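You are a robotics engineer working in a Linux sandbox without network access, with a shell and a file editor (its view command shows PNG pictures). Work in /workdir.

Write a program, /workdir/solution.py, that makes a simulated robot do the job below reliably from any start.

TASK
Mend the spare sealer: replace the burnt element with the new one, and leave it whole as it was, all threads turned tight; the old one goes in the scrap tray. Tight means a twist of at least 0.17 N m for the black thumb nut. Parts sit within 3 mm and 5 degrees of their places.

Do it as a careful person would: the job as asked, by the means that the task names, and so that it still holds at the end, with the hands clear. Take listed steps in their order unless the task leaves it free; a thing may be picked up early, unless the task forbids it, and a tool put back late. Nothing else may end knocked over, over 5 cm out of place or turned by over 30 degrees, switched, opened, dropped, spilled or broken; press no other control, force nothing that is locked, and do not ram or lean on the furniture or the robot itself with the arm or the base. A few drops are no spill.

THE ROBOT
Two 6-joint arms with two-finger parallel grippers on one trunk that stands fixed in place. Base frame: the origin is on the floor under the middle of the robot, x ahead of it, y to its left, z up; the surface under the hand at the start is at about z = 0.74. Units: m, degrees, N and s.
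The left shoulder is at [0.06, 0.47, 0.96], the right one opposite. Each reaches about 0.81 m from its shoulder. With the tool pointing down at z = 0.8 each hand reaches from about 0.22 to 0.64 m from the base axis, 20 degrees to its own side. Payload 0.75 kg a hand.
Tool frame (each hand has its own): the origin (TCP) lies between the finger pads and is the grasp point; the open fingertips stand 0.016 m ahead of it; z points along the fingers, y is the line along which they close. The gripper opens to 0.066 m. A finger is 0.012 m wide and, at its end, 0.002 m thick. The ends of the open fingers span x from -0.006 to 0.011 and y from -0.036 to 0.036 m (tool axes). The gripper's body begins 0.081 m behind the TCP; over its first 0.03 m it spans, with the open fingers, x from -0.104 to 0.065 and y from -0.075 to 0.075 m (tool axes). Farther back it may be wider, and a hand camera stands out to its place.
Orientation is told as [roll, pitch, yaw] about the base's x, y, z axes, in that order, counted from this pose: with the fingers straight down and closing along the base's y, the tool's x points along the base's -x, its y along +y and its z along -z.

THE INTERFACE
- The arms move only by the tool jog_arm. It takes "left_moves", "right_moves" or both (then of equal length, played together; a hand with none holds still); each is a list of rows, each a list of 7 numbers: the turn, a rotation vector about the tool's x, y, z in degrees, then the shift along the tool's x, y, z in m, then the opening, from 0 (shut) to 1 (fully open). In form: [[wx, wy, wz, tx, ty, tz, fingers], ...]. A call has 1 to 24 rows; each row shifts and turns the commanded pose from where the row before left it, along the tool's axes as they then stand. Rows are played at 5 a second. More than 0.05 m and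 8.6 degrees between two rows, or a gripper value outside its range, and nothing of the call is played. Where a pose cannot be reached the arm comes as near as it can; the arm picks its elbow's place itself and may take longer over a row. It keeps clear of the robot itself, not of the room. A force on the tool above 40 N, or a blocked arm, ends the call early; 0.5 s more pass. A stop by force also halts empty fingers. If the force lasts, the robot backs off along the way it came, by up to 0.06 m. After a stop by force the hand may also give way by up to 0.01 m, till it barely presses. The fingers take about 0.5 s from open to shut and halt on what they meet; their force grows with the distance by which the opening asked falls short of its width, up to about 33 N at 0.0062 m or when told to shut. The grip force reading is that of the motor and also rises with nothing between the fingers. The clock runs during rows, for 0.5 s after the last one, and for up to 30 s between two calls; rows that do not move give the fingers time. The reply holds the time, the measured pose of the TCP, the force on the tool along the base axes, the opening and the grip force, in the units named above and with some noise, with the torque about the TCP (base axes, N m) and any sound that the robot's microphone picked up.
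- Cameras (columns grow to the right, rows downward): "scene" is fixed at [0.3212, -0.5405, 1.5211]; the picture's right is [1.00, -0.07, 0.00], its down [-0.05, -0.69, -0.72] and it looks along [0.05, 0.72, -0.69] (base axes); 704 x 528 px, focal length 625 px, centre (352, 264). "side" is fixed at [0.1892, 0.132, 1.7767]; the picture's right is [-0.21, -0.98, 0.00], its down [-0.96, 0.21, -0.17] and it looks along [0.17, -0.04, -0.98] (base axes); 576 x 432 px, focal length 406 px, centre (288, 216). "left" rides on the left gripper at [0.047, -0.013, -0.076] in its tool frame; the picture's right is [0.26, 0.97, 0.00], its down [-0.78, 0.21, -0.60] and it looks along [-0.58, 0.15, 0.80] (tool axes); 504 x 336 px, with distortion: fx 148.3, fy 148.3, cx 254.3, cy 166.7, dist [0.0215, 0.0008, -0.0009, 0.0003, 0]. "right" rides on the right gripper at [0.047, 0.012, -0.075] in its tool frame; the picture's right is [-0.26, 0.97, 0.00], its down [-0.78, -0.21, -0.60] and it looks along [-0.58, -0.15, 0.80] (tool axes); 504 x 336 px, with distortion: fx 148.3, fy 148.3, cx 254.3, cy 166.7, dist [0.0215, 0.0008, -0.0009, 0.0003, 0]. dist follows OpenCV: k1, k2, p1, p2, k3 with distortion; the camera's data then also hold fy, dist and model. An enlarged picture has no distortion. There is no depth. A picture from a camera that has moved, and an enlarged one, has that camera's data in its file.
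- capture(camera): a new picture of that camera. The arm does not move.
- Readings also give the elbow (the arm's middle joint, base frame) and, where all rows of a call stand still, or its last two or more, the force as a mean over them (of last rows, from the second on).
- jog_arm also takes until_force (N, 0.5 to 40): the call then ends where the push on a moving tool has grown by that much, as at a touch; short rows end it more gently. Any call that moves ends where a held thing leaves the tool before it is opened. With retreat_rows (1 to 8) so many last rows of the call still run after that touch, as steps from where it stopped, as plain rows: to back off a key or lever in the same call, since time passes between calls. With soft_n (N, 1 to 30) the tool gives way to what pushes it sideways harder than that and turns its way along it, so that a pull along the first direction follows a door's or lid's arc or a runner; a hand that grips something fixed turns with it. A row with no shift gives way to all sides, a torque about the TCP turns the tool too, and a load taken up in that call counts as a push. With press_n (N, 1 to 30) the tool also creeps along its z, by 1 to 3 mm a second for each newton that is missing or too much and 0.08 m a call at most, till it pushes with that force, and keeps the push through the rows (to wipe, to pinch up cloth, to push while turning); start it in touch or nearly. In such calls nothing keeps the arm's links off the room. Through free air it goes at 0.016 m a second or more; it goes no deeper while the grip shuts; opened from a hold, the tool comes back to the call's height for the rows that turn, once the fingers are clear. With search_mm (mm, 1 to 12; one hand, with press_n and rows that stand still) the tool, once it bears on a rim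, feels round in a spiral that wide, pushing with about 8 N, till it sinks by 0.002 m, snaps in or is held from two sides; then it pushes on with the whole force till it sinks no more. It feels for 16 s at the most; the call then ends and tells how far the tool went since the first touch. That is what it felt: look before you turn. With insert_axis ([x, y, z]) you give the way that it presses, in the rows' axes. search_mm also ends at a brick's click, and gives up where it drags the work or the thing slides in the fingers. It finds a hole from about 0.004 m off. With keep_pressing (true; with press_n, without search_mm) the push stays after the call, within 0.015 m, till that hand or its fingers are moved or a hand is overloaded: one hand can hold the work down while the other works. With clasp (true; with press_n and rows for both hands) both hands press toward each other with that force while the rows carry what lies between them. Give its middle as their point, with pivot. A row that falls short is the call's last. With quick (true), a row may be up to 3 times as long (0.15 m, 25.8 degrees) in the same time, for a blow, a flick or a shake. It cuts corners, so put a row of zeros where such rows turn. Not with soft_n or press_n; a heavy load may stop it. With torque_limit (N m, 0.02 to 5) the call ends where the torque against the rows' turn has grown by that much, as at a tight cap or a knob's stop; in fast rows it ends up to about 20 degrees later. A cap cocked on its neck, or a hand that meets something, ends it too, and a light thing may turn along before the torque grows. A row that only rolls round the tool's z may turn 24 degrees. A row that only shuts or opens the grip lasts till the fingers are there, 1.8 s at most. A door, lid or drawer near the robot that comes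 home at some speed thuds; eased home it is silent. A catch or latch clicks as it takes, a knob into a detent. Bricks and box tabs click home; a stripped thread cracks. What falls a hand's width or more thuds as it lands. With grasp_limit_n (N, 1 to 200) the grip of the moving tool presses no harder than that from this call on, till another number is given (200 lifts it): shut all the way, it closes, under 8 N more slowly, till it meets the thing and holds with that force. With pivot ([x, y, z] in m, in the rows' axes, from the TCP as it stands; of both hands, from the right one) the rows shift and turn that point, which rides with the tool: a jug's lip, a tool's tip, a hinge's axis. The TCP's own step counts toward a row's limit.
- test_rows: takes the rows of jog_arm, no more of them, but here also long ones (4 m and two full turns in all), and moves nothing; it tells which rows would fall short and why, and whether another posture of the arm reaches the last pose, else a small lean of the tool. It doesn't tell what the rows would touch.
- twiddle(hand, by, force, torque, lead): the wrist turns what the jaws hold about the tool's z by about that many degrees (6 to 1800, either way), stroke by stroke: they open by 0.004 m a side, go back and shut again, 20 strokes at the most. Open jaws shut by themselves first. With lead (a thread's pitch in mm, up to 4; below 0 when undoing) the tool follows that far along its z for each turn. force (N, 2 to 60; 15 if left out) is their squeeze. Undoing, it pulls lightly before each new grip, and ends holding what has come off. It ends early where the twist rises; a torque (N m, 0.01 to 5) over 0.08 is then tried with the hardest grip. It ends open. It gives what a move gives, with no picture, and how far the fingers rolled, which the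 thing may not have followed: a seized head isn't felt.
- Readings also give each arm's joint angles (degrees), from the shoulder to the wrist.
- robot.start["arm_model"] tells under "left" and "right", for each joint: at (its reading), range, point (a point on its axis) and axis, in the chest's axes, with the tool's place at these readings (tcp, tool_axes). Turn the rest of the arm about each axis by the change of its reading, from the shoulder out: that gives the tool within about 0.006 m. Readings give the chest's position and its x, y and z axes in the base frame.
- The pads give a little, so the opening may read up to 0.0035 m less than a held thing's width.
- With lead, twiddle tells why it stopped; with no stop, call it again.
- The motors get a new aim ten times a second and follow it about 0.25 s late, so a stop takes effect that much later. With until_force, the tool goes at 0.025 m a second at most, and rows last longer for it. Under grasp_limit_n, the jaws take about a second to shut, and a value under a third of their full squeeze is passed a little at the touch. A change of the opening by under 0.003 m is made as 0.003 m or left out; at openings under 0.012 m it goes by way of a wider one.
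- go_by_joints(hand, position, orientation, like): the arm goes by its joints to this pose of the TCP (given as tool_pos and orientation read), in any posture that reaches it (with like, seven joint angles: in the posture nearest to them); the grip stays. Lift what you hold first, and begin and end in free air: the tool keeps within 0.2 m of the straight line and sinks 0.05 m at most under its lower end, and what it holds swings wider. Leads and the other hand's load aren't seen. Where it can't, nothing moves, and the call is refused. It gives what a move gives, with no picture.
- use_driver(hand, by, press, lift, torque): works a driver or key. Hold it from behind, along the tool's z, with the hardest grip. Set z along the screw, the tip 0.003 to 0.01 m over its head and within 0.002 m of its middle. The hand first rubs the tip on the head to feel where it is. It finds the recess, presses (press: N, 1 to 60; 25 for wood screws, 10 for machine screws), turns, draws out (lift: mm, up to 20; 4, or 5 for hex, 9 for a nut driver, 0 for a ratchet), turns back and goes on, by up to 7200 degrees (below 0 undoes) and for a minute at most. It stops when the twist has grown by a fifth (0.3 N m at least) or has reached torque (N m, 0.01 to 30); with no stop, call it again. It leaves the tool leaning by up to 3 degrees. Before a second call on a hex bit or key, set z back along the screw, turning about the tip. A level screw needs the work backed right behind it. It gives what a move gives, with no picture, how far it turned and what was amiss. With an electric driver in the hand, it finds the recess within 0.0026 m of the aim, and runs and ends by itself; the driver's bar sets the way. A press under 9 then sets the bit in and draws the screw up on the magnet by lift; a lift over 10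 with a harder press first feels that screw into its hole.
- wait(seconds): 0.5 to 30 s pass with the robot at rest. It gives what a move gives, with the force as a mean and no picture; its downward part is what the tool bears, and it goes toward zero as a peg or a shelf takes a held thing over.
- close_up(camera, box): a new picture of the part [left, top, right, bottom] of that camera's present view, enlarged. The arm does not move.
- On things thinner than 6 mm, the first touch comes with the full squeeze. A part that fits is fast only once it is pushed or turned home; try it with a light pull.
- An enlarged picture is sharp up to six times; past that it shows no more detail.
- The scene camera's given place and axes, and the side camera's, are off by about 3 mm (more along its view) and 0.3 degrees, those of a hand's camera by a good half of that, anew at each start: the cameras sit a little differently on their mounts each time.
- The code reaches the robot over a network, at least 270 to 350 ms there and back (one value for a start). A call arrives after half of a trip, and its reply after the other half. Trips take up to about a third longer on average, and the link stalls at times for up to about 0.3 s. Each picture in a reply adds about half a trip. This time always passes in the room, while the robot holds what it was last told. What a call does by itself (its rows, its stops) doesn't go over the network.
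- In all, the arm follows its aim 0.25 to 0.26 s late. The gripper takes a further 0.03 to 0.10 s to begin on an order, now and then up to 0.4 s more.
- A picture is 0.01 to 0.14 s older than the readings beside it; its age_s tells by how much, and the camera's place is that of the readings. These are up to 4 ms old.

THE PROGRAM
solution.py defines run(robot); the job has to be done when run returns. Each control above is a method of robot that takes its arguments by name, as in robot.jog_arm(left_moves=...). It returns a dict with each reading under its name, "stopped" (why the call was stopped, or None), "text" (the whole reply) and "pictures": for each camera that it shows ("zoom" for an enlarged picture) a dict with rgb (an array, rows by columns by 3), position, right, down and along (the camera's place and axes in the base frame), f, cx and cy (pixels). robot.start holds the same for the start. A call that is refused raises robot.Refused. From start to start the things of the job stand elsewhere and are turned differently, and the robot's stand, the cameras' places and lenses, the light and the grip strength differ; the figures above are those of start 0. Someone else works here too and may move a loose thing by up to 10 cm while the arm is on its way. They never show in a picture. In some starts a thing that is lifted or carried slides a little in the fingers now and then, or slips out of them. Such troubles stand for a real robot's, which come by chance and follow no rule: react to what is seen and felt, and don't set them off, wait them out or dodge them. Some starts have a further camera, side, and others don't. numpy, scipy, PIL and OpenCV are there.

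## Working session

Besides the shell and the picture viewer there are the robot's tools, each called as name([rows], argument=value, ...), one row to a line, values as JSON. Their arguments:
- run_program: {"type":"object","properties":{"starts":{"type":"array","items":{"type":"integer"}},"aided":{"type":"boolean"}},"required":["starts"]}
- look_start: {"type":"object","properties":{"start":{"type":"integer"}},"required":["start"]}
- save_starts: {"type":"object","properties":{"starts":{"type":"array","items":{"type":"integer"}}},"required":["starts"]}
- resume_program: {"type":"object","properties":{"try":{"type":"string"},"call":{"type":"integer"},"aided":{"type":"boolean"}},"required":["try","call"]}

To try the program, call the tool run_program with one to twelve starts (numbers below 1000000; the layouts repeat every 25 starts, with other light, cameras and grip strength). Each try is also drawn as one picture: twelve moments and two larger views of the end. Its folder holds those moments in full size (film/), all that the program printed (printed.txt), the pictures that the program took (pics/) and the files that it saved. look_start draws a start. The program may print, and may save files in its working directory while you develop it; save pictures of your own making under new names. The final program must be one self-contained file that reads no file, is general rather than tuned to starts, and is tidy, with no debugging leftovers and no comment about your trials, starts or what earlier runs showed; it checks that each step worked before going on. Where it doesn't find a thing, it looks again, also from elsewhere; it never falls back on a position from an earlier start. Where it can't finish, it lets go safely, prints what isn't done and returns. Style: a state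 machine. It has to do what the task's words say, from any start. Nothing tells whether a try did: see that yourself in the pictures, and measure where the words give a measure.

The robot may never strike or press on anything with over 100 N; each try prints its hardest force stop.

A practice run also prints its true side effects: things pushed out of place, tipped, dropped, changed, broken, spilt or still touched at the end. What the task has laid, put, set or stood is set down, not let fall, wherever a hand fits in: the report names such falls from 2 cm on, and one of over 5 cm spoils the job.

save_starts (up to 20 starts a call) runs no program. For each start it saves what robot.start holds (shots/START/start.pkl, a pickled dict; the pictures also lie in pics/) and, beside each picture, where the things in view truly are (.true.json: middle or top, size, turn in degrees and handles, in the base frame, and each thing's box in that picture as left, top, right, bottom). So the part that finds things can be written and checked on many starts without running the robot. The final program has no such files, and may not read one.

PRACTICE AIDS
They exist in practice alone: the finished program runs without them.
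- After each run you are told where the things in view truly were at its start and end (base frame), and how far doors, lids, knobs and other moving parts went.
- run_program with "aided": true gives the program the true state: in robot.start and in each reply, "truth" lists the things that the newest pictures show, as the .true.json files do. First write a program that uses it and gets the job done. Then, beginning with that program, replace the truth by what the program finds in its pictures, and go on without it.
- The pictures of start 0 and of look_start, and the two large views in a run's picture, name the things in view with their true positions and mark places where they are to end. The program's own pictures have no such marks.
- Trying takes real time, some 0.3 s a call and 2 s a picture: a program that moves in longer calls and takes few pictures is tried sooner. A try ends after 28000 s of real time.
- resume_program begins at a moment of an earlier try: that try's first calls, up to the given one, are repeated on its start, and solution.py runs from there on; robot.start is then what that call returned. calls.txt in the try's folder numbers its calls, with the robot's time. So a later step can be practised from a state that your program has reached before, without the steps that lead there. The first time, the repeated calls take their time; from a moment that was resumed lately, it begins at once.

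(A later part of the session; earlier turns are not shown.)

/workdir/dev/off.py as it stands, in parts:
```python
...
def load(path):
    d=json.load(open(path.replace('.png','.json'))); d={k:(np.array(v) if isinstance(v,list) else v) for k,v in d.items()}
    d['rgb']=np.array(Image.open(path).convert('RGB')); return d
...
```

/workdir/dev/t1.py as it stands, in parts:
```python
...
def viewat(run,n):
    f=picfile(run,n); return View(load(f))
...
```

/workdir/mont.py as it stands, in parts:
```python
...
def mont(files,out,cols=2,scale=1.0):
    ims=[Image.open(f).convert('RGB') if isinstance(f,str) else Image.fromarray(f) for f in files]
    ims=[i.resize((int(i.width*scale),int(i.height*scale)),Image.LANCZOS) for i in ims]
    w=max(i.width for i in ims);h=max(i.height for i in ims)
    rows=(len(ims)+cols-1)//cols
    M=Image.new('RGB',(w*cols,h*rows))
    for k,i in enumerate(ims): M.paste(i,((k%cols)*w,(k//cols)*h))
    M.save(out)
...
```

```bash
cd /workdir; cat src/e_room.py dev/debug.py dev/e12.py
```

```text
# ---------------------------------------------------------------- keeping clear

def wire(box, pitch=8):
    """Points along the edges of a box (mm), in metres."""
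    lo, hi = np.array(box, float)
    axes = [np.linspace(a, b, int((b - a) / pitch) + 2) for a, b in zip(lo, hi)]
    P = np.stack(np.meshgrid(*axes), -1).reshape(-1, 3)
    return P[((P == lo) | (P == hi)).sum(1) >= 2] * MM


def box_distance(P, boxes):
    boxes = np.array(boxes)[:, :, None] * MM
    outside = np.maximum(np.maximum(boxes[:, 0] - P, P - boxes[:, 1]), 0)
    return np.sqrt((outside ** 2).sum(-1).min())


def nut_grasp(underside, yaw, lean):
    """The tool pose that holds an upright nut with the fingertips' lowest corner 4.5 mm above its underside."""
    return pointing_down(underside + EZ * (4.5 + 4.5 * np.cos(lean) + 5 * abs(np.sin(lean))) * MM, yaw, lean, NUT_GRIP)


class Room:
    """Keeps the hands, their loads and the forearms off the sealer and the leaflet behind it."""

    HAND = (((-16, -76, -98), (16, 76, -69)), ((16, -25, -98), (65, 25, -70)),
            ((-104, -24, -135), (-20, 24, -88)), ((-30, -30, -230), (30, 30, -96)))
    CORNERS = np.vstack([wire(box, 999) for box in HAND])
    FINGERS = ((-7, 12, 9, 0, 16), (-11, 13, 17, -12, 0), (-16, 17, 22, -26, -12), (-28, 25, 26, -69, -26))
    RAISED = frame(turn(-115 * DEG * EY), (-159 * MM, 0, 100 * MM))
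    TALL = np.vstack([wire(CHEEKS), apply(RAISED, wire(((0, -16, -8), (295, 16, 35)))),
                      apply(RAISED, wire(((85, -8, -33), (240, 8, -8)))),
                      [(x * MM, (175 + 0.7 * z) * MM, z * MM) for x in range(-250, 300, 25) for z in range(0, 270, 25)]])
    LOW = np.vstack([wire(BODY), wire(((-110, -10, 48), (110, 10, 67)))]
                    + [wire(((x - 10, -10, 67), (x + 10, 10, 82))) for x in (-STUD_X, STUD_X)])
    STAND = np.array([(x, y, z) for x, z in ((0.13, 0.82), (0.178, 0.82), (0.178, 0.79)) for y in np.arange(-0.4, 0.4, 0.015)])
    MARGIN = 12 * MM

    def __init__(self, bearings):
        self.bearings = bearings

    def clearance(self, arm, q, opening=45):
        T, _, points = arm.chain.links(q + arm.error[:6])
        T = T @ twist(arm.error[6:])
        here = inv(T) @ self.bearings.sealer
        tall, low = apply(here, self.TALL), np.vstack([apply(here, self.LOW), apply(inv(T), self.STAND)])
        fingers = [((x0, -opening / 2 - y, z0), (x1, opening / 2 + y, z1)) for x0, x1, y, z0, z1 in self.FINGERS]
        found = [box_distance(np.vstack([tall, low]), self.HAND), box_distance(tall, fingers) + 6 * MM,
                 apply(T, self.CORNERS)[:, 2].min() - TABLE - 22 * MM]
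        if arm.load is not None:
            found.append(box_distance(apply(inv(arm.load.held), tall), [arm.load.box]))
        elbow, wrist = apply(inv(self.bearings.sealer), points[[2, 4]])
        along = np.clip((self.TALL - elbow) @ (wrist - elbow) / np.sum((wrist - elbow) ** 2), 0, 1)
        found.append(np.linalg.norm(self.TALL - elbow - along[:, None] * (wrist - elbow), axis=1).min() - 45 * MM)
        return min(found)

    def allows(self, arm, *poses, opening=45):
        for T in poses:
            q = arm.posture(T)
            if q is None or self.clearance(arm, q, opening) < self.MARGIN:
                return False
        return True

    def route(self, arm, goal, opening):
        """Joint angles on a clear way to the goal."""
        start, end = arm.pose_at(arm.aim), arm.posture(goal)
        if end is None:
            raise Trouble(f"the {arm.hand} hand cannot reach there")
        floor = min(start[2, 3], goal[2, 3], TABLE + 0.11) - 4 * MM
        margin = min(self.MARGIN, *[self.clearance(arm, q, opening) - 2 * MM for q in (arm.aim, end)])
        away = self.bearings.sealer[:3, :3]
        for detour in ((0, 0, 0), (0, 0, 30), (30, -30, 10), (0, -60, 10), (60, 0, 10), (60, -60, 20), (0, -120, 20), (50, -150, 50)):
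            stops = [arm.posture(shift(*away @ detour * MM) @ T) for T in (start, goal)] if any(detour) else []
            for way in ([q] for q in stops), [stops]:
                for vias in way:
                    if all(q is not None for q in vias):
                        path = arm.sweep([arm.aim, *vias, end])
                        if all(arm.pose_at(q)[2, 3] > floor and self.clearance(arm, q, opening) > margin for q in path):
                            return path
        raise Trouble(f"there is no clear way for the {arm.hand} hand")

    def travel(self, arm, goal, opening=None):
        opening = arm.opening if opening is None else opening
        arm.follow(self.route(arm, goal, max(opening, arm.width)), opening)

    def vantages(self, arm, target, distance):
        """Poses from which the hand's camera sees the target from the robot's side, the most upright first."""
        home = np.arctan2(*(arm.chain.shoulder - target)[1::-1]) % (2 * np.pi)
        for lean in np.arange(10, 61, 10) * DEG:
            for share in (0.3, 0.0, 0.6, 1.0, -0.5, -1.0):
                eye = arm.mount[:3, 3] + distance * unit((-0.18, 0, 1))
                T = pointing_down(target, np.pi + share * (home - np.pi), lean, eye)
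                if self.allows(arm, T, shift(0.015, 0, 0) @ T, opening=OPENING):
                    yield T
                    break

    def standoff(self, arm, T, opening=45):
        """A clear pose some way above T."""
        for step in (0, 0, 45), (20, 0, 40), (10, -30, 35), (40, 0, 25), (0, 0, 20), (20, -20, 15):
            above = shift(*self.bearings.sealer[:3, :3] @ step * MM) @ T
            if self.allows(arm, above, opening=opening):
                return above
        return T

    def strokes(self, arm, point):
        """Ways to turn a nut whose underside is at this point: merit, lean, and the tool's yaws from the clockwise end on."""
        yaws = np.arctan2(*(arm.chain.shoulder - point)[1::-1]) + np.arange(-175, 176, 7) * DEG
        for lean in np.array([0, 10, -10, 20, -20, 29, -29, 36, -36, 42]) * DEG:
            best, run = [], []
            for yaw in yaws:
                T = nut_grasp(point, yaw, lean)
                run = run + [yaw] if self.allows(arm, T, shift(z=0.022) @ T, opening=36) else []
                best = max(best, run, key=len)
            trim = max(0, (len(best) - 26) // 2)
            best = np.array(best[trim:len(best) - trim])
            if len(best) > 4:
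                yield np.ptp(best) - abs(lean), lean, best

# ---- development hooks
import pickle, time, os
np.set_printoptions(precision=2, suppress=True, linewidth=170)
DBG = dict(n=0, k=0, log=[], fits=[])
DBG['f'] = open('dbg.txt', 'w', buffering=1)
def say(*a): print(f"[{DBG['n']}]", *a, file=DBG['f'])
def truth(name): return [t for t in DBG.get('truth', []) if name in t['name']]
_call = Link.call
def call(self, control, **k):
    r = _call(self, control, **k); DBG['n'] += 1
    if r.get('truth') and r.get('pictures'): DBG['truth'] = r['truth']
    DBG['log'].append((DBG['n'], control, k, {a: b for a, b in r.items() if a not in ('pictures', 'text', 'truth')}))
    if r.get('stopped') or 'out of reach' in r['text'] or 'sound' in r['text']: say('  !!', r.get('stopped'), [l for l in r['text'].split('\n') if not l.startswith(('left_', 'right_', 'chest', 'time_s')) and 'joints allow' not in l])
    return r
Link.call = call
_picture = Link.picture
def picture(self, camera, box):
    v = _picture(self, camera, box); v.n = DBG['n']; v.camera = camera; v.told = v.pose.copy(); return v
Link.picture = picture
def overlay(v, T, E, img=None):
    img = (255 * (v.rgb / 255.) ** .75).astype(np.uint8) if img is None else img
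    e, uv, n, ok = match(v, T, E, 2)
    p = v.pixels(apply(T, e[:, :3])); good = ok & (np.abs(((p - uv) * n).sum(1)) < 1)
    for a, m, g in zip(p, n, good):
        t = np.array([-m[1], m[0]]) * 1.2
        cv2.line(img, tuple(((a - t) * 16).astype(int).tolist()), tuple(((a + t) * 16).astype(int).tolist()), (0, 255, 0) if g else (255, 0, 255), 1, cv2.LINE_AA, 4)
    return img
_fit = Fit.__init__
def fit_init(self, views, T, model, prior, *a, **k):
    _fit(self, views, T, model, prior, *a, **k); DBG['k'] += 1
    name = getattr(model, '__name__', 'm')
    DBG['fits'].append(dict(k=DBG['k'], name=name, n=[v.n for v in views], T0=T, T=self.T, prior=prior, share=self.share, hits=self.hits, pose=views[0].pose.copy(), clear=[cv2.imencode('.png', v.clear)[1] for v in views]))
    E = model(inv(self.T)[:3, 3]); im = np.hstack([cv2.resize(overlay(v, self.T, E), (504, 332)) for v in views])
    cv2.putText(im, f"{views[0].n} {name} {self.share:.2f} {self.hits:.0f}", (4, 14), 0, 0.5, (255, 255, 0), 1)
    cv2.imwrite(f"fit{DBG['k']:03d}_{views[0].n}.jpg", im[..., ::-1], [1, 88])
    DBG['last'] = self
Fit.__init__ = fit_init
def mmdeg(x): return np.r_[x[:3] / MM, x[3:] / DEG]
_sight = Bearings.sight
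def sight(self, arm, views, model, guess=None):
    before = inv(self.sealer) @ arm.pose
    ok = _sight(self, arm, views, model, guess); f = DBG['last']; after = inv(self.sealer) @ arm.pose
    say('sight', arm.hand, ok, f'{f.share:.2f} {f.hits:.0f} corr', (after[:3, 3] - before[:3, 3]) / MM, untwist(after @ inv(before))[3:] / DEG, 'dq', arm.error[:6] / DEG, 'loc', mmdeg(arm.error[6:]), 'S', self.x[24:] / [MM, MM, DEG])
    return ok
Bearings.sight = sight
DBG['joints'] = []
_follow = Arm.follow
def follow(self, path, opening=None, hold=1, free=True):
    _follow(self, path, opening, hold, False); q = self.joints
    DBG['joints'].append((self.hand, free, q, self.chain.solve(self.command, q)[0], self.way.copy(), self.aim.copy()))
    if free: self.learn()
    A, B = self.pose_at(q), self.pose_at(path[-1])
    if DBG.get('moves'): say('  move', self.hand, len(path), 'miss', (apply(A, (0, 0, .012)) - apply(B, (0, 0, .012))) / MM, untwist(A @ inv(B))[3:] / DEG, 'q', (q / DEG).round())
Arm.follow = follow
def dump(): pickle.dump((DBG['log'], DBG['fits'], DBG['joints']), open('log.pkl', 'wb'))
import traceback
def home(arm): return pointing_down(np.array([0.25, 0.36 * arm.side, 1.0]), np.pi)
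def whole(eye):
    return np.vstack([sealer_edges(eye)] + [placed(nut_edges, shift(s * STUD_X * MM, 0, (NUT_SEAT + z) * MM))(eye) for s, z in DBG['nuts'].items()])
def run(robot):
  try:
    DBG['moves'] = 1; DBG['nuts'] = {-1: 0, 1: 0}
    link = Link(robot); arms = [Arm(link, h) for h in HANDS]; B = Bearings(arms); room = Room(B)
    for arm in arms:
        p = arm.pose[:3, 3]; arm.move(pointing_down(np.array([0.25, p[1], max(p[2], 0.98)]), np.pi), home(arm), pace=35)
    views = [link.picture(c, (0, 0) + size) for c, size in link.fixed.items()]
    S, score = locate(views, whole_sealer_pattern, (0.45, 0), (0.22, 0.35), np.arange(-135, -44, 3) * DEG); say(score, S[:2, 3], heading(S) / DEG)
    B.move_sealer(S)
    for arm in arms:
        S = B.sealer
        room.travel(arm, next(room.vantages(arm, apply(S, (0.02, 0, .05)), 0.25)))
        say('mount', arm.fit_mount(), mmdeg(untwist(arm.mount @ inv(arm.told_mount))))
        views = arm.look()
        guess, score = locate(views, whole_sealer_pattern, S[:2, 3], (0.06, 0.06), heading(S) + np.arange(-12, 13, 2) * DEG); say('guess', score, mmdeg(untwist(inv(S) @ guess)))
        B.sight(arm, views, whole, guess)
        room.travel(arm, home(arm))
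    rest = [t for t in robot.start['truth'] if t['name'] == 'strip rest']
    R = flat(*rest[0]['centre'][:2], rest[0]['yaw'] * DEG)
    N = sorted([t['centre'] for t in robot.start['truth'] if 'nut' in t['name']], key=lambda p: -p[1]); Hh, F = np.array(N)[:, :2]
    R = B.sealer @ inv(flat(*(Hh + F) / 2, np.arctan2(*(F - Hh)[::-1]))) @ R
    for end in (1, -1):
        point = lambda z=0: apply(B.sealer, (end * STUD_X * MM, 0, (NUT_SEAT + z) * MM))
        merit, lean, yaws, arm = max(((*w, arm) for arm in arms for w in room.strokes(arm, point())), key=lambda w: w[0])
        say('plan', end, arm.hand, lean / DEG, yaws[[0, -1]] / DEG)
        yaws = np.linspace(yaws[0], yaws[-1], int(np.ptp(yaws) / (6.3 * DEG)) + 2)
        at = lambda yaw, z=0: nut_grasp(point(z), yaw, lean)
        room.travel(arm, room.standoff(arm, at(yaws[-1], 22)), 38); B.sight(arm, arm.look(), whole)
        room.travel(arm, at(yaws[-1], 22)); B.sight(arm, arm.look((point(), 3)), whole)
        arm.move(*[at(y, 22) for y in yaws[::-1]], pace=20); B.sight(arm, arm.look((point(), 3)), whole)
        arm.settle(at(yaws[0], 18), within=1.5); arm.move(at(yaws[0]), pace=5); z = 0
        def nut():
            t = min(truth('nut'), key=lambda t: np.linalg.norm(t['centre'] - point())); return t['centre'], t['yaw'], t['tilt']
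        def held(): return (apply(inv(B.sealer) @ arm.pose @ inv(at(yaws[0])), point()) - apply(inv(B.sealer), point())) / MM
        turned = 0
        for stroke in range(40):
            z = DBG['nuts'][end] = min(4.8, turned * 0.8)
            B.sight(arm, arm.look((point(z), 2.5)), whole)
            arm.settle(at(yaws[0], z), within=1.2); h0 = arm.pose[:3, 3]
            arm.grip(0); h1 = arm.pose[:3, 3]; w = arm.width
            turned += np.ptp(yaws) / 2 / np.pi; pull = 5 if turned > 4.5 else 0
            arm.move(*[at(y, z + pull * k / len(yaws)) for k, y in enumerate(yaws)][1:], free=False, pace=20); h2 = (arm.pose[:3, 3] - at(yaws[-1], z)[:3, 3]) / MM
            say('stroke', stroke, f'{turned:.2f}', 'gripped', (h1 - h0) / MM, w, 'after', h2, f'rise {(h2[2] - (h1 - at(yaws[0], z)[:3, 3])[2] / MM):.1f}', 'nut before', nut())
            if h2[2] - (h1 - at(yaws[0], z)[:3, 3])[2] / MM > 2.5: break
            arm.move(at(yaws[-1], z), free=False, opening=38, hold=2)
            arm.move(*[at(y, z) for y in yaws[::-1]], pace=20)
            B.P[24:, 24:] += np.diag([2 * MM, 2 * MM, 1 * DEG]) ** 2
        del DBG['nuts'][end]
        arm.move(at(yaws[-1], 24), pace=4)
        arm.look((point(10), 4)); say('lifted', nut())
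        spot = apply(R, (end * 0.027, 0, 0.005))
        toward = np.arctan2(*(arm.chain.shoulder - spot)[1::-1]) + (np.pi if lean < 0 else 0)
        for d in (0, 20, -20, 40, -40, 60, -60, 80, -80, 100, -100, 120, -120):
            T = nut_grasp(spot, toward + d * DEG, lean)
            if room.allows(arm, T, shift(z=0.09) @ T, opening=36): break
        else: raise Trouble('no spot')
        say('spot yaw', d)
        room.travel(arm, shift(z=0.09) @ T); B.sight(arm, arm.look((spot, 2)), whole)
        arm.move(shift(z=0.015) @ T); arm.move(shift(z=-0.001) @ T, pace=3, free=False); arm.look(); say('down', [t['centre'] for t in truth('nut')])
        arm.grip(33); arm.move(shift(z=0.09) @ T); arm.look((spot, 2)); say('put', [t['centre'] for t in truth('nut') + truth('rest')])
        room.travel(arm, home(arm))
    say('NUTS OFF'); pickle.dump((B.x, B.P, [a.mount for a in arms], R), open('state.pkl', 'wb'))
    def strip_grasp(P, u, back, lean, z):
        return pointing_down(apply(P, (u * MM, 0, z * MM)), heading(P) + (np.pi if back else 0), lean, (0.004, 0, 0.0155))
    def plan(poses):
        for lean in (0, 10, 20, 30, 38):
            for arm in arms:
                u, back = -45 * arm.side, arm.side > 0
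                if all(room.allows(arm, T, shift(z=0.04) @ T) for T in [strip_grasp(P, u, back, lean * DEG, z) for P, z in poses]): return arm, u, back, lean * DEG
    D = R @ shift(0, 0.044, 0)
    arm, u, back, lean = plan([(B.sealer, 60), (D, 19)]); say('cover plan', arm.hand, u, back, lean / DEG)
    g = lambda z: strip_grasp(B.sealer, u, back, lean, z + 5 * np.sin(lean))
    stud = lambda s, z=70: apply(B.sealer, (s * STUD_X * MM, 0, z * MM)); near = -arm.side
    def shots(): return arm.look((stud(near), 4), (stud(-near), 6))
    room.travel(arm, room.standoff(arm, g(95)), 36); B.sight(arm, shots()[:1], whole)
    room.travel(arm, g(95)); B.sight(arm, shots()[:1], whole)
    arm.settle(g(75)); arm.move(g(60), pace=4); arm.settle(g(60)); B.sight(arm, shots()[:1], whole)
    arm.grip(0); say('cover width', arm.width); arm.move(g(90), pace=3); B.sight(arm, shots()[:1], whole); say(truth('cover'))
    arm.move(g(105)); arm.move(strip_grasp(D, u, back, lean, 105), pace=20); arm.move(strip_grasp(D, u, back, lean, 35)); B.sight(arm, arm.look(), whole)
    arm.move(strip_grasp(D, u, back, lean, 18 + 5 * np.sin(lean)), pace=3, free=False); arm.look(); say(truth('cover')); arm.grip(32)
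    arm.move(strip_grasp(D, u, back, lean, 105)); arm.look((D[:3, 3], 1.6)); say(truth('cover'), truth('rest'))
    say('COVER OFF')
    room.travel(arm, g(110), 66); B.sight(arm, shots()[:1], whole); arm.move(g(80)); B.sight(arm, shots()[:1], whole)
    for k, a in enumerate((arm, arms[1 - arms.index(arm)])):
        s = -a.side
        for lean, d in ((20, .12), (45, .11), (62, .11)):
            T = pointing_down(stud(s, 62), heading(B.sealer) - np.pi / 2 - a.side * 15 * DEG, (lean - 25) * DEG, a.mount[:3, 3] + d * unit((-0.4, 0, 1)))
            T = shift(z=max(0, 0.74 + .1 - T[2, 3])) @ T
            if room.allows(a, T, opening=66): room.travel(a, T, 66); B.sight(a, a.look((stud(s, 62), 4))[:1], whole)
        room.travel(a, home(a))
  except Exception: say(traceback.format_exc())
  finally: dump()
```

```bash
cd /workdir; cat dev/ba.py dev/t1.py dev/t2.py; cat /tmp/r.py; cat mont.py; ls runs/015_start4 | head -20; ls runs/015_start4/pics | wc -l
```

```text
exec(open('/workdir/dev/t1.py').read())
np.set_printoptions(precision=2,suppress=True,linewidth=200)
def records(run,pred):
    log,fits=pickle.load(open(run+'/log.pkl','rb'))[:2]; ns=[l[0] for l in log if l[1]=='close_up']
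    fs=sorted(glob.glob(run+'/pics/*_zoom.png'),key=lambda f:int(os.path.basename(f).split('_')[0])); out=[]
    for f in fits:
        if pred(f):
            V=[View(load(fs[ns.index(n)])) for n in f['n']]
            for v,c in zip(V,f['clear']): v.clear=cv2.imdecode(c,0)
            out.append(dict(V=V,T=f['T'].copy(),run=run,n=f['n'][0]))
    return out
def adjust(R,model,D,free,rounds=4,extra=True,sd=1.0,verbose=True):
    """model(D,eye)->(E,mask,tags)"""
    X=np.zeros(4)
    for it in range(rounds):
        m=len(free)+4; A=np.diag(np.r_[np.full(len(free),1/sd**2),[1e-2 if extra else 1e9]*4]); g=np.zeros(m); stats={}; keep=[]
        for r in R:
            T=r['T']; eye=inv(T)[:3,3]; E,mask,tags=model(D,eye)
            dP=np.stack([(model({**D,k:D[k]+.01},eye)[0][:,:3]-E[:,:3])/.01 for k in free],-1)
            E=np.c_[E,np.arange(len(E))][mask]; JJ=[];KK=[];rr=[];ww=[]
            for v in r['V']:
                e,uv,n,ok=match(v,T,E,2 if v.f<200 else 3); e,uv,n=e[ok],uv[ok],n[ok]
                if not len(e): continue
                idx=e[:,-1].astype(int); P=apply(T,e[:,:3]); px=v.pixels(P)
                lum=sample(v.maps,uv[:,None]+np.array([-2,2])[None,:,None]*n[:,None])[...,0]; con=np.tanh(lum[:,1]-lum[:,0])
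                Kx=np.c_[con,((px-v.c)*n).sum(1)*.01,n*v.f/148]
                miss=((px-uv)*n).sum(1)+Kx@X
                d=v.f/P[:,2:]*np.c_[n,-(n*P[:,:2]).sum(1)/P[:,2]]@T[:3,:3]
                JJ.append(np.c_[d,np.cross(e[:,:3],d)]); KK.append(np.c_[np.einsum('ij,ijk->ik',d,dP[idx]),Kx]); rr.append(miss)
                s=.5 if v.f<200 else .8; ww.append(e[:,13]/(1+(miss/s)**2)**2/s**2)
                for t in set(tags[idx]): stats.setdefault((t,v.f>200),[]).extend(miss[tags[idx]==t])
            J,K,miss,w=map(np.concatenate,(JJ,KK,rr,ww))
            H=np.linalg.inv(J.T@(J*w[:,None])+np.linalg.inv(spread(3,3,3,1,1,1))); B=J.T@(K*w[:,None]); gj=J.T@(w*miss)
            A+=K.T@(K*w[:,None])-B.T@H@B; g+=K.T@(w*miss)-B.T@H@gj; keep.append((H,B,gj))
        step=-np.linalg.solve(A,g)*(it>0)
        for k,s in zip(free,step): D[k]+=s
        X+=step[len(free):]
        for r,(H,B,gj) in zip(R,keep): r['T']=r['T']@twist(-H@(gj+B@step))
    if verbose:
        sdv=np.sqrt(np.diag(np.linalg.inv(A)))
        print(' '.join(f'{k}={D[k]:.2f}({s:.2f})' for k,s in zip(free,sdv)),'| bias,f%,cx,cy',X)
        print(' '.join(f'{k[0]}{"Z" if k[1] else ""}:{len(v)} {np.median(v):+.2f} {1.48*np.median(np.abs(v-np.median(v))):.2f};' for k,v in sorted(stats.items())))
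def tagged(parts,eye,boxes):
    E=np.vstack([p[1] for p in parts]); tags=np.concatenate([[p[0]]*len(p[1]) for p in parts])
    hid=np.concatenate([[len(p)>2]*len(p[1]) for p in parts])
    mask=~hid; mask[unhidden(np.c_[E,np.arange(len(E))],eye,boxes)[:,-1].astype(int)]=True
    return E,mask,tags
import sys; sys.path.insert(0,'/workdir')
exec(open('/workdir/an4.py').read().split("if __name__")[0])
for f in('a_head','b_vision','c_shapes'): exec(open(f'/workdir/src/{f}.py').read())
from mont import mont
import time
def sealer_true(s):
    N=sorted([t['centre'] for t in json.load(open(f'shots/{s}/pics/000_side.true.json'))['things'] if 'nut' in t['name']],key=lambda p:-p[1])
    if len(N)<2: N=sorted([t['centre'] for t in json.load(open(f'shots/{s}/pics/000_scene.true.json'))['things'] if 'nut' in t['name']],key=lambda p:-p[1])
    H,F=np.array(N)[:,:2]; return flat(*(H+F)/2,np.arctan2(*(F-H)[::-1]))
if os.path.exists('/tmp/a.png'): os.remove('/tmp/a.png')
def picfile(run,n):
    """picture taken at my call number n"""
    log=pickle.load(open(run+'/log.pkl','rb'))[0]; ns=[l[0] for l in log if l[1]=='close_up']
    fs=sorted(glob.glob(run+'/pics/*_zoom.png'),key=lambda f:int(os.path.basename(f).split('_')[0])); return fs[ns.index(n)]

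def viewat(run,n):
    f=picfile(run,n); return View(load(f))
def fitof(run,n,name=None):
    F=[f for f in pickle.load(open(run+'/log.pkl','rb'))[1] if min(f['n'])<=n and (name is None or f['name']==name)]; return F[-1]
def draw(v,T,lines,crop=None,k=2,gamma=.75):
    im=cv2.resize((255*(v.rgb/255.)**gamma).astype(np.uint8),None,fx=k,fy=k,interpolation=cv2.INTER_CUBIC)
    for P,col in lines:
        u=(v.pixels(apply(T,np.array(P,float)*MM))+.5)*k-.5
        cv2.polylines(im,[(u*16).round().astype(np.int32)],False,col,1,cv2.LINE_AA,4)
    return im if crop is None else im[crop[1]*k:crop[3]*k,crop[0]*k:crop[2]*k]
def rect(x0,x1,y,z): return [(x0,-y,z),(x1,-y,z),(x1,y,z),(x0,y,z),(x0,-y,z)]
def ring(x,z,a,b=None): return [(x+a*np.cos(t),(b or a)*np.sin(t),z) for t in np.linspace(0,2*np.pi,40)]
def backproject(v,T,uv,axis,value):
    o=inv(T)[:3,3]; d=inv(T)[:3,:3]@np.r_[(np.array(uv)-v.c)/v.f,1]; return ((o+d*(value*MM-o[axis])/d[axis])/MM).round(2)
def triang(obs):
    A=np.zeros((3,3)); b=np.zeros(3)
    for v,T,uv in obs:
        o=inv(T)[:3,3]; d=unit(inv(T)[:3,:3]@np.r_[(np.array(uv)-v.c)/v.f,1]); M=np.eye(3)-np.outer(d,d); A+=M; b+=M@o
    return (np.linalg.solve(A,b)/MM).round(2)
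exec(open('/workdir/dev/t1.py').read())
for f in('d_arm','e_room'): exec(open(f'/workdir/src/{f}.py').read())
class FakeRobot:
    def go_by_joints(s,**k): return {}
    def __init__(s,n): s.start=pickle.load(open(f'shots/{n}/start.pkl','rb'))
def world(n):
    link=Link(FakeRobot(n)); arms=[Arm(link,h) for h in HANDS]; B=Bearings(arms); B.move_sealer(sealer_true(n)); return arms,B,Room(B)
np.set_printoptions(precision=1,suppress=True,linewidth=200)
exec(open('dev/ba.py').read())
R=[r for s in(0,1,5) for r in records(f'runs/013_start{s}',lambda f:f['name']=='whole' and f['share']>.5)][::2]; print(len(R))
def model(D,eye):
    box=((D['x0'],-D['hw'],D['z0']),(D['x1'],D['hw'],D['z1'])); P=[]
    O=outline(box,D['r'],eye,SAT,5.03)
    top=O[:,2]>.04; low=O[:,2]<.012; lon=np.abs(O[:,3])>.5
    P+=[('topL',O[top&lon],1),('lowL',O[low&lon],1),('topE',O[top&~lon],1),('lowE',O[low&~lon],1),('vert',O[~top&~low],1)]
    y=-D['hw']
    if eye[1]<-.046:
        for k in 'ab':
            x0,x1,z0,z1=[D[k+c] for c in('x0','x1','z0','z1')]
            P+=[('lab',np.vstack([line((x0, y, z0), (x1, y, z0), -EZ, LUM, 8), line((x0, y, z1), (x1, y, z1), EZ, LUM, 8),line((x0, y, z0), (x0, y, z1), -EX, LUM, 5), line((x1, y, z0), (x1, y, z1), EX, LUM, 5)]),1)]
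    for s in(-100,100):
        e=eye-(s*MM,0,0); away=np.arctan2(-e[1],-e[0]); half=np.pi-np.arccos(min(1.,11.4*MM/np.hypot(*e[:2])))
        P+=[('ring',arc((s,0,81),D['ring'],-GOLD,16)),('rim',arc((s,0,D['rimz']),D['rim'],LUM,16,away,half,.5))]
    C=np.vstack([line((-84,s*D['cy'],D['cz']),(84,s*D['cy'],D['cz']),s*EY,-WARM,24) for s in(-1,1)]); P+=[('cov',C,1)]
    nuts=[((s*STUD_X-12,-12,67),(s*STUD_X+12,12,83)) for s in(-1,1)]
    return tagged(P,eye,[CHEEKS,((-300,-18,100),(-140,18,360)),((-110,-9,48),(110,9,65))]+nuts)
D=dict(x0=-175,x1=125,hw=36.3,z0=4.5,z1=47.5,r=4.5,ring=3.96,rim=11.35,rimz=81,cy=9.3,cz=66.5,ax0=-35,ax1=65,az0=12.5,az1=38.4,bx0=-145,bx1=-115,bz0=14.4,bz1=36.2)
adjust(R,model,D,list(D),rounds=6,extra=False)
adjust(R,model,D,list(D),rounds=4,extra=True)
import sys
from PIL import Image
def mont(files,out,cols=2,scale=1.0):
    ims=[Image.open(f).convert('RGB') if isinstance(f,str) else Image.fromarray(f) for f in files]
    ims=[i.resize((int(i.width*scale),int(i.height*scale)),Image.LANCZOS) for i in ims]
    w=max(i.width for i in ims);h=max(i.height for i in ims)
    rows=(len(ims)+cols-1)//cols
    M=Image.new('RGB',(w*cols,h*rows))
    for k,i in enumerate(ims): M.paste(i,((k%cols)*w,(k//cols)*h))
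    M.save(out)
if __name__=='__main__':
    mont(sys.argv[4:],sys.argv[1],int(sys.argv[2]),float(sys.argv[3]))
calls.txt
dbg.txt
film
film.png
fit001_10.jpg
fit002_13.jpg
fit003_14.jpg
fit004_19.jpg
fit005_22.jpg
fit006_23.jpg
fit007_26.jpg
fit008_28.jpg
fit009_32.jpg
fit010_36.jpg
fit011_44.jpg
fit012_52.jpg
fit013_61.jpg
fit014_70.jpg
fit015_78.jpg
fit016_86.jpg
288
```

View /workdir/start0/pics/000_scene.png

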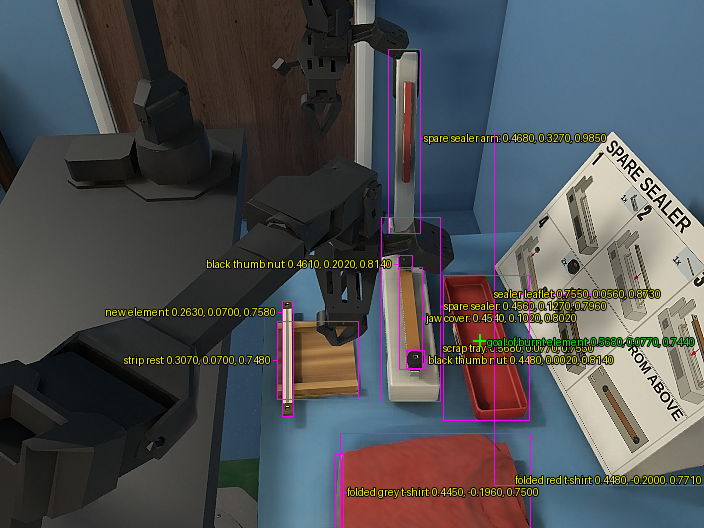

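```bash
cd /workdir; python - <<'E'
s=open('dev/ba.py').read()
s=s.replace("tags=np.concatenate([[p[0]]*len(p[1]) for p in parts])","tags=np.array([p[0] for p in parts for _ in p[1]])")
s=s.replace("hid=np.concatenate([[len(p)>2]*len(p[1]) for p in parts])","hid=np.array([len(p)>2 for p in parts for _ in p[1]],bool)")
open('dev/ba.py','w').write(s)
E
time python /tmp/r.py
```

```text
98
x0=-175.30(0.20) x1=124.96(0.06) hw=36.02(0.06) z0=5.02(0.16) z1=48.50(0.09) r=5.25(0.17) ring=3.91(0.01) rim=11.61(0.02) rimz=80.74(0.03) cy=9.60(0.01) cz=66.93(0.03) ax0=-35.23(0.22) ax1=64.58(0.13) az0=13.28(0.25) az1=39.24(0.17) bx0=-145.96(0.19) bx1=-115.87(0.14) bz0=14.35(0.24) bz1=36.17(0.17) | bias,f%,cx,cy [-0. -0. -0.  0.]
cov:2014 -0.01 0.26; covZ:671 -0.11 0.45; lab:582 +0.06 0.27; labZ:196 -0.01 0.23; lowE:176 +0.03 0.08; lowEZ:42 -0.08 0.06; lowL:986 +0.02 0.19; lowLZ:187 +0.01 0.16; rim:1533 +0.04 0.21; rimZ:1104 -0.12 0.43; ring:1685 -0.02 0.48; ringZ:1215 +0.12 0.31; topE:432 -0.00 0.14; topEZ:273 +0.01 0.11; topL:3792 -0.01 0.15; topLZ:1660 +0.04 0.14; vert:355 +0.02 0.10; vertZ:129 -0.02 0.15;
x0=-174.92(0.20) x1=124.81(0.07) hw=35.86(0.06) z0=5.43(0.17) z1=48.55(0.09) r=5.15(0.17) ring=3.87(0.01) rim=11.67(0.02) rimz=80.73(0.03) cy=9.60(0.01) cz=66.96(0.04) ax0=-35.27(0.22) ax1=64.76(0.13) az0=13.32(0.27) az1=39.51(0.18) bx0=-146.10(0.20) bx1=-115.73(0.14) bz0=14.27(0.25) bz1=36.40(0.18) | bias,f%,cx,cy [-0.22 -0.28 -0.1  -0.04]
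cov:2006 -0.01 0.25; covZ:665 -0.07 0.44; lab:578 +0.05 0.29; labZ:190 -0.02 0.22; lowE:176 +0.06 0.11; lowEZ:42 -0.15 0.07; lowL:979 +0.02 0.23; lowLZ:179 -0.06 0.17; rim:1529 -0.03 0.21; rimZ:1103 -0.06 0.49; ring:1684 -0.03 0.47; ringZ:1215 +0.11 0.30; topE:432 +0.04 0.14; topEZ:273 -0.03 0.13; topL:3779 +0.01 0.16; topLZ:1647 -0.01 0.16; vert:354 +0.01 0.12; vertZ:128 -0.09 0.20;
real	0m51.966s
user	0m49.688s
sys	0m2.247s
```

```bash
cd /workdir; cat > /tmp/v.py <<'E'
exec(open('dev/t1.py').read())
run='runs/015_start4'
log=pickle.load(open(run+'/log.pkl','rb'))[0]; ns=[l[0] for l in log if l[1]=='close_up' and l[0]>366]
print(ns)
ims=[]
for n in ns[:20]:
    v=viewat(run,n); im=cv2.resize((255*(v.rgb/255.)**.75).astype(np.uint8),(504,336)); cv2.putText(im,str(n),(4,16),0,.6,(255,255,0),1); ims.append(im)
mont(ims,'/tmp/a.png',4,.8)
ims=[]
for n in ns[20:]:
    v=viewat(run,n); im=cv2.resize((255*(v.rgb/255.)**.75).astype(np.uint8),(504,336)); cv2.putText(im,str(n),(4,16),0,.6,(255,255,0),1); ims.append(im)
mont(ims,'/tmp/b.png',4,.8)
E
python /tmp/v.py
```

```text
[368, 369, 370, 372, 373, 374, 377, 378, 379, 382, 383, 384, 388, 390, 393, 394, 396, 397, 398, 400, 401, 402, 404, 405, 407, 408]
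```

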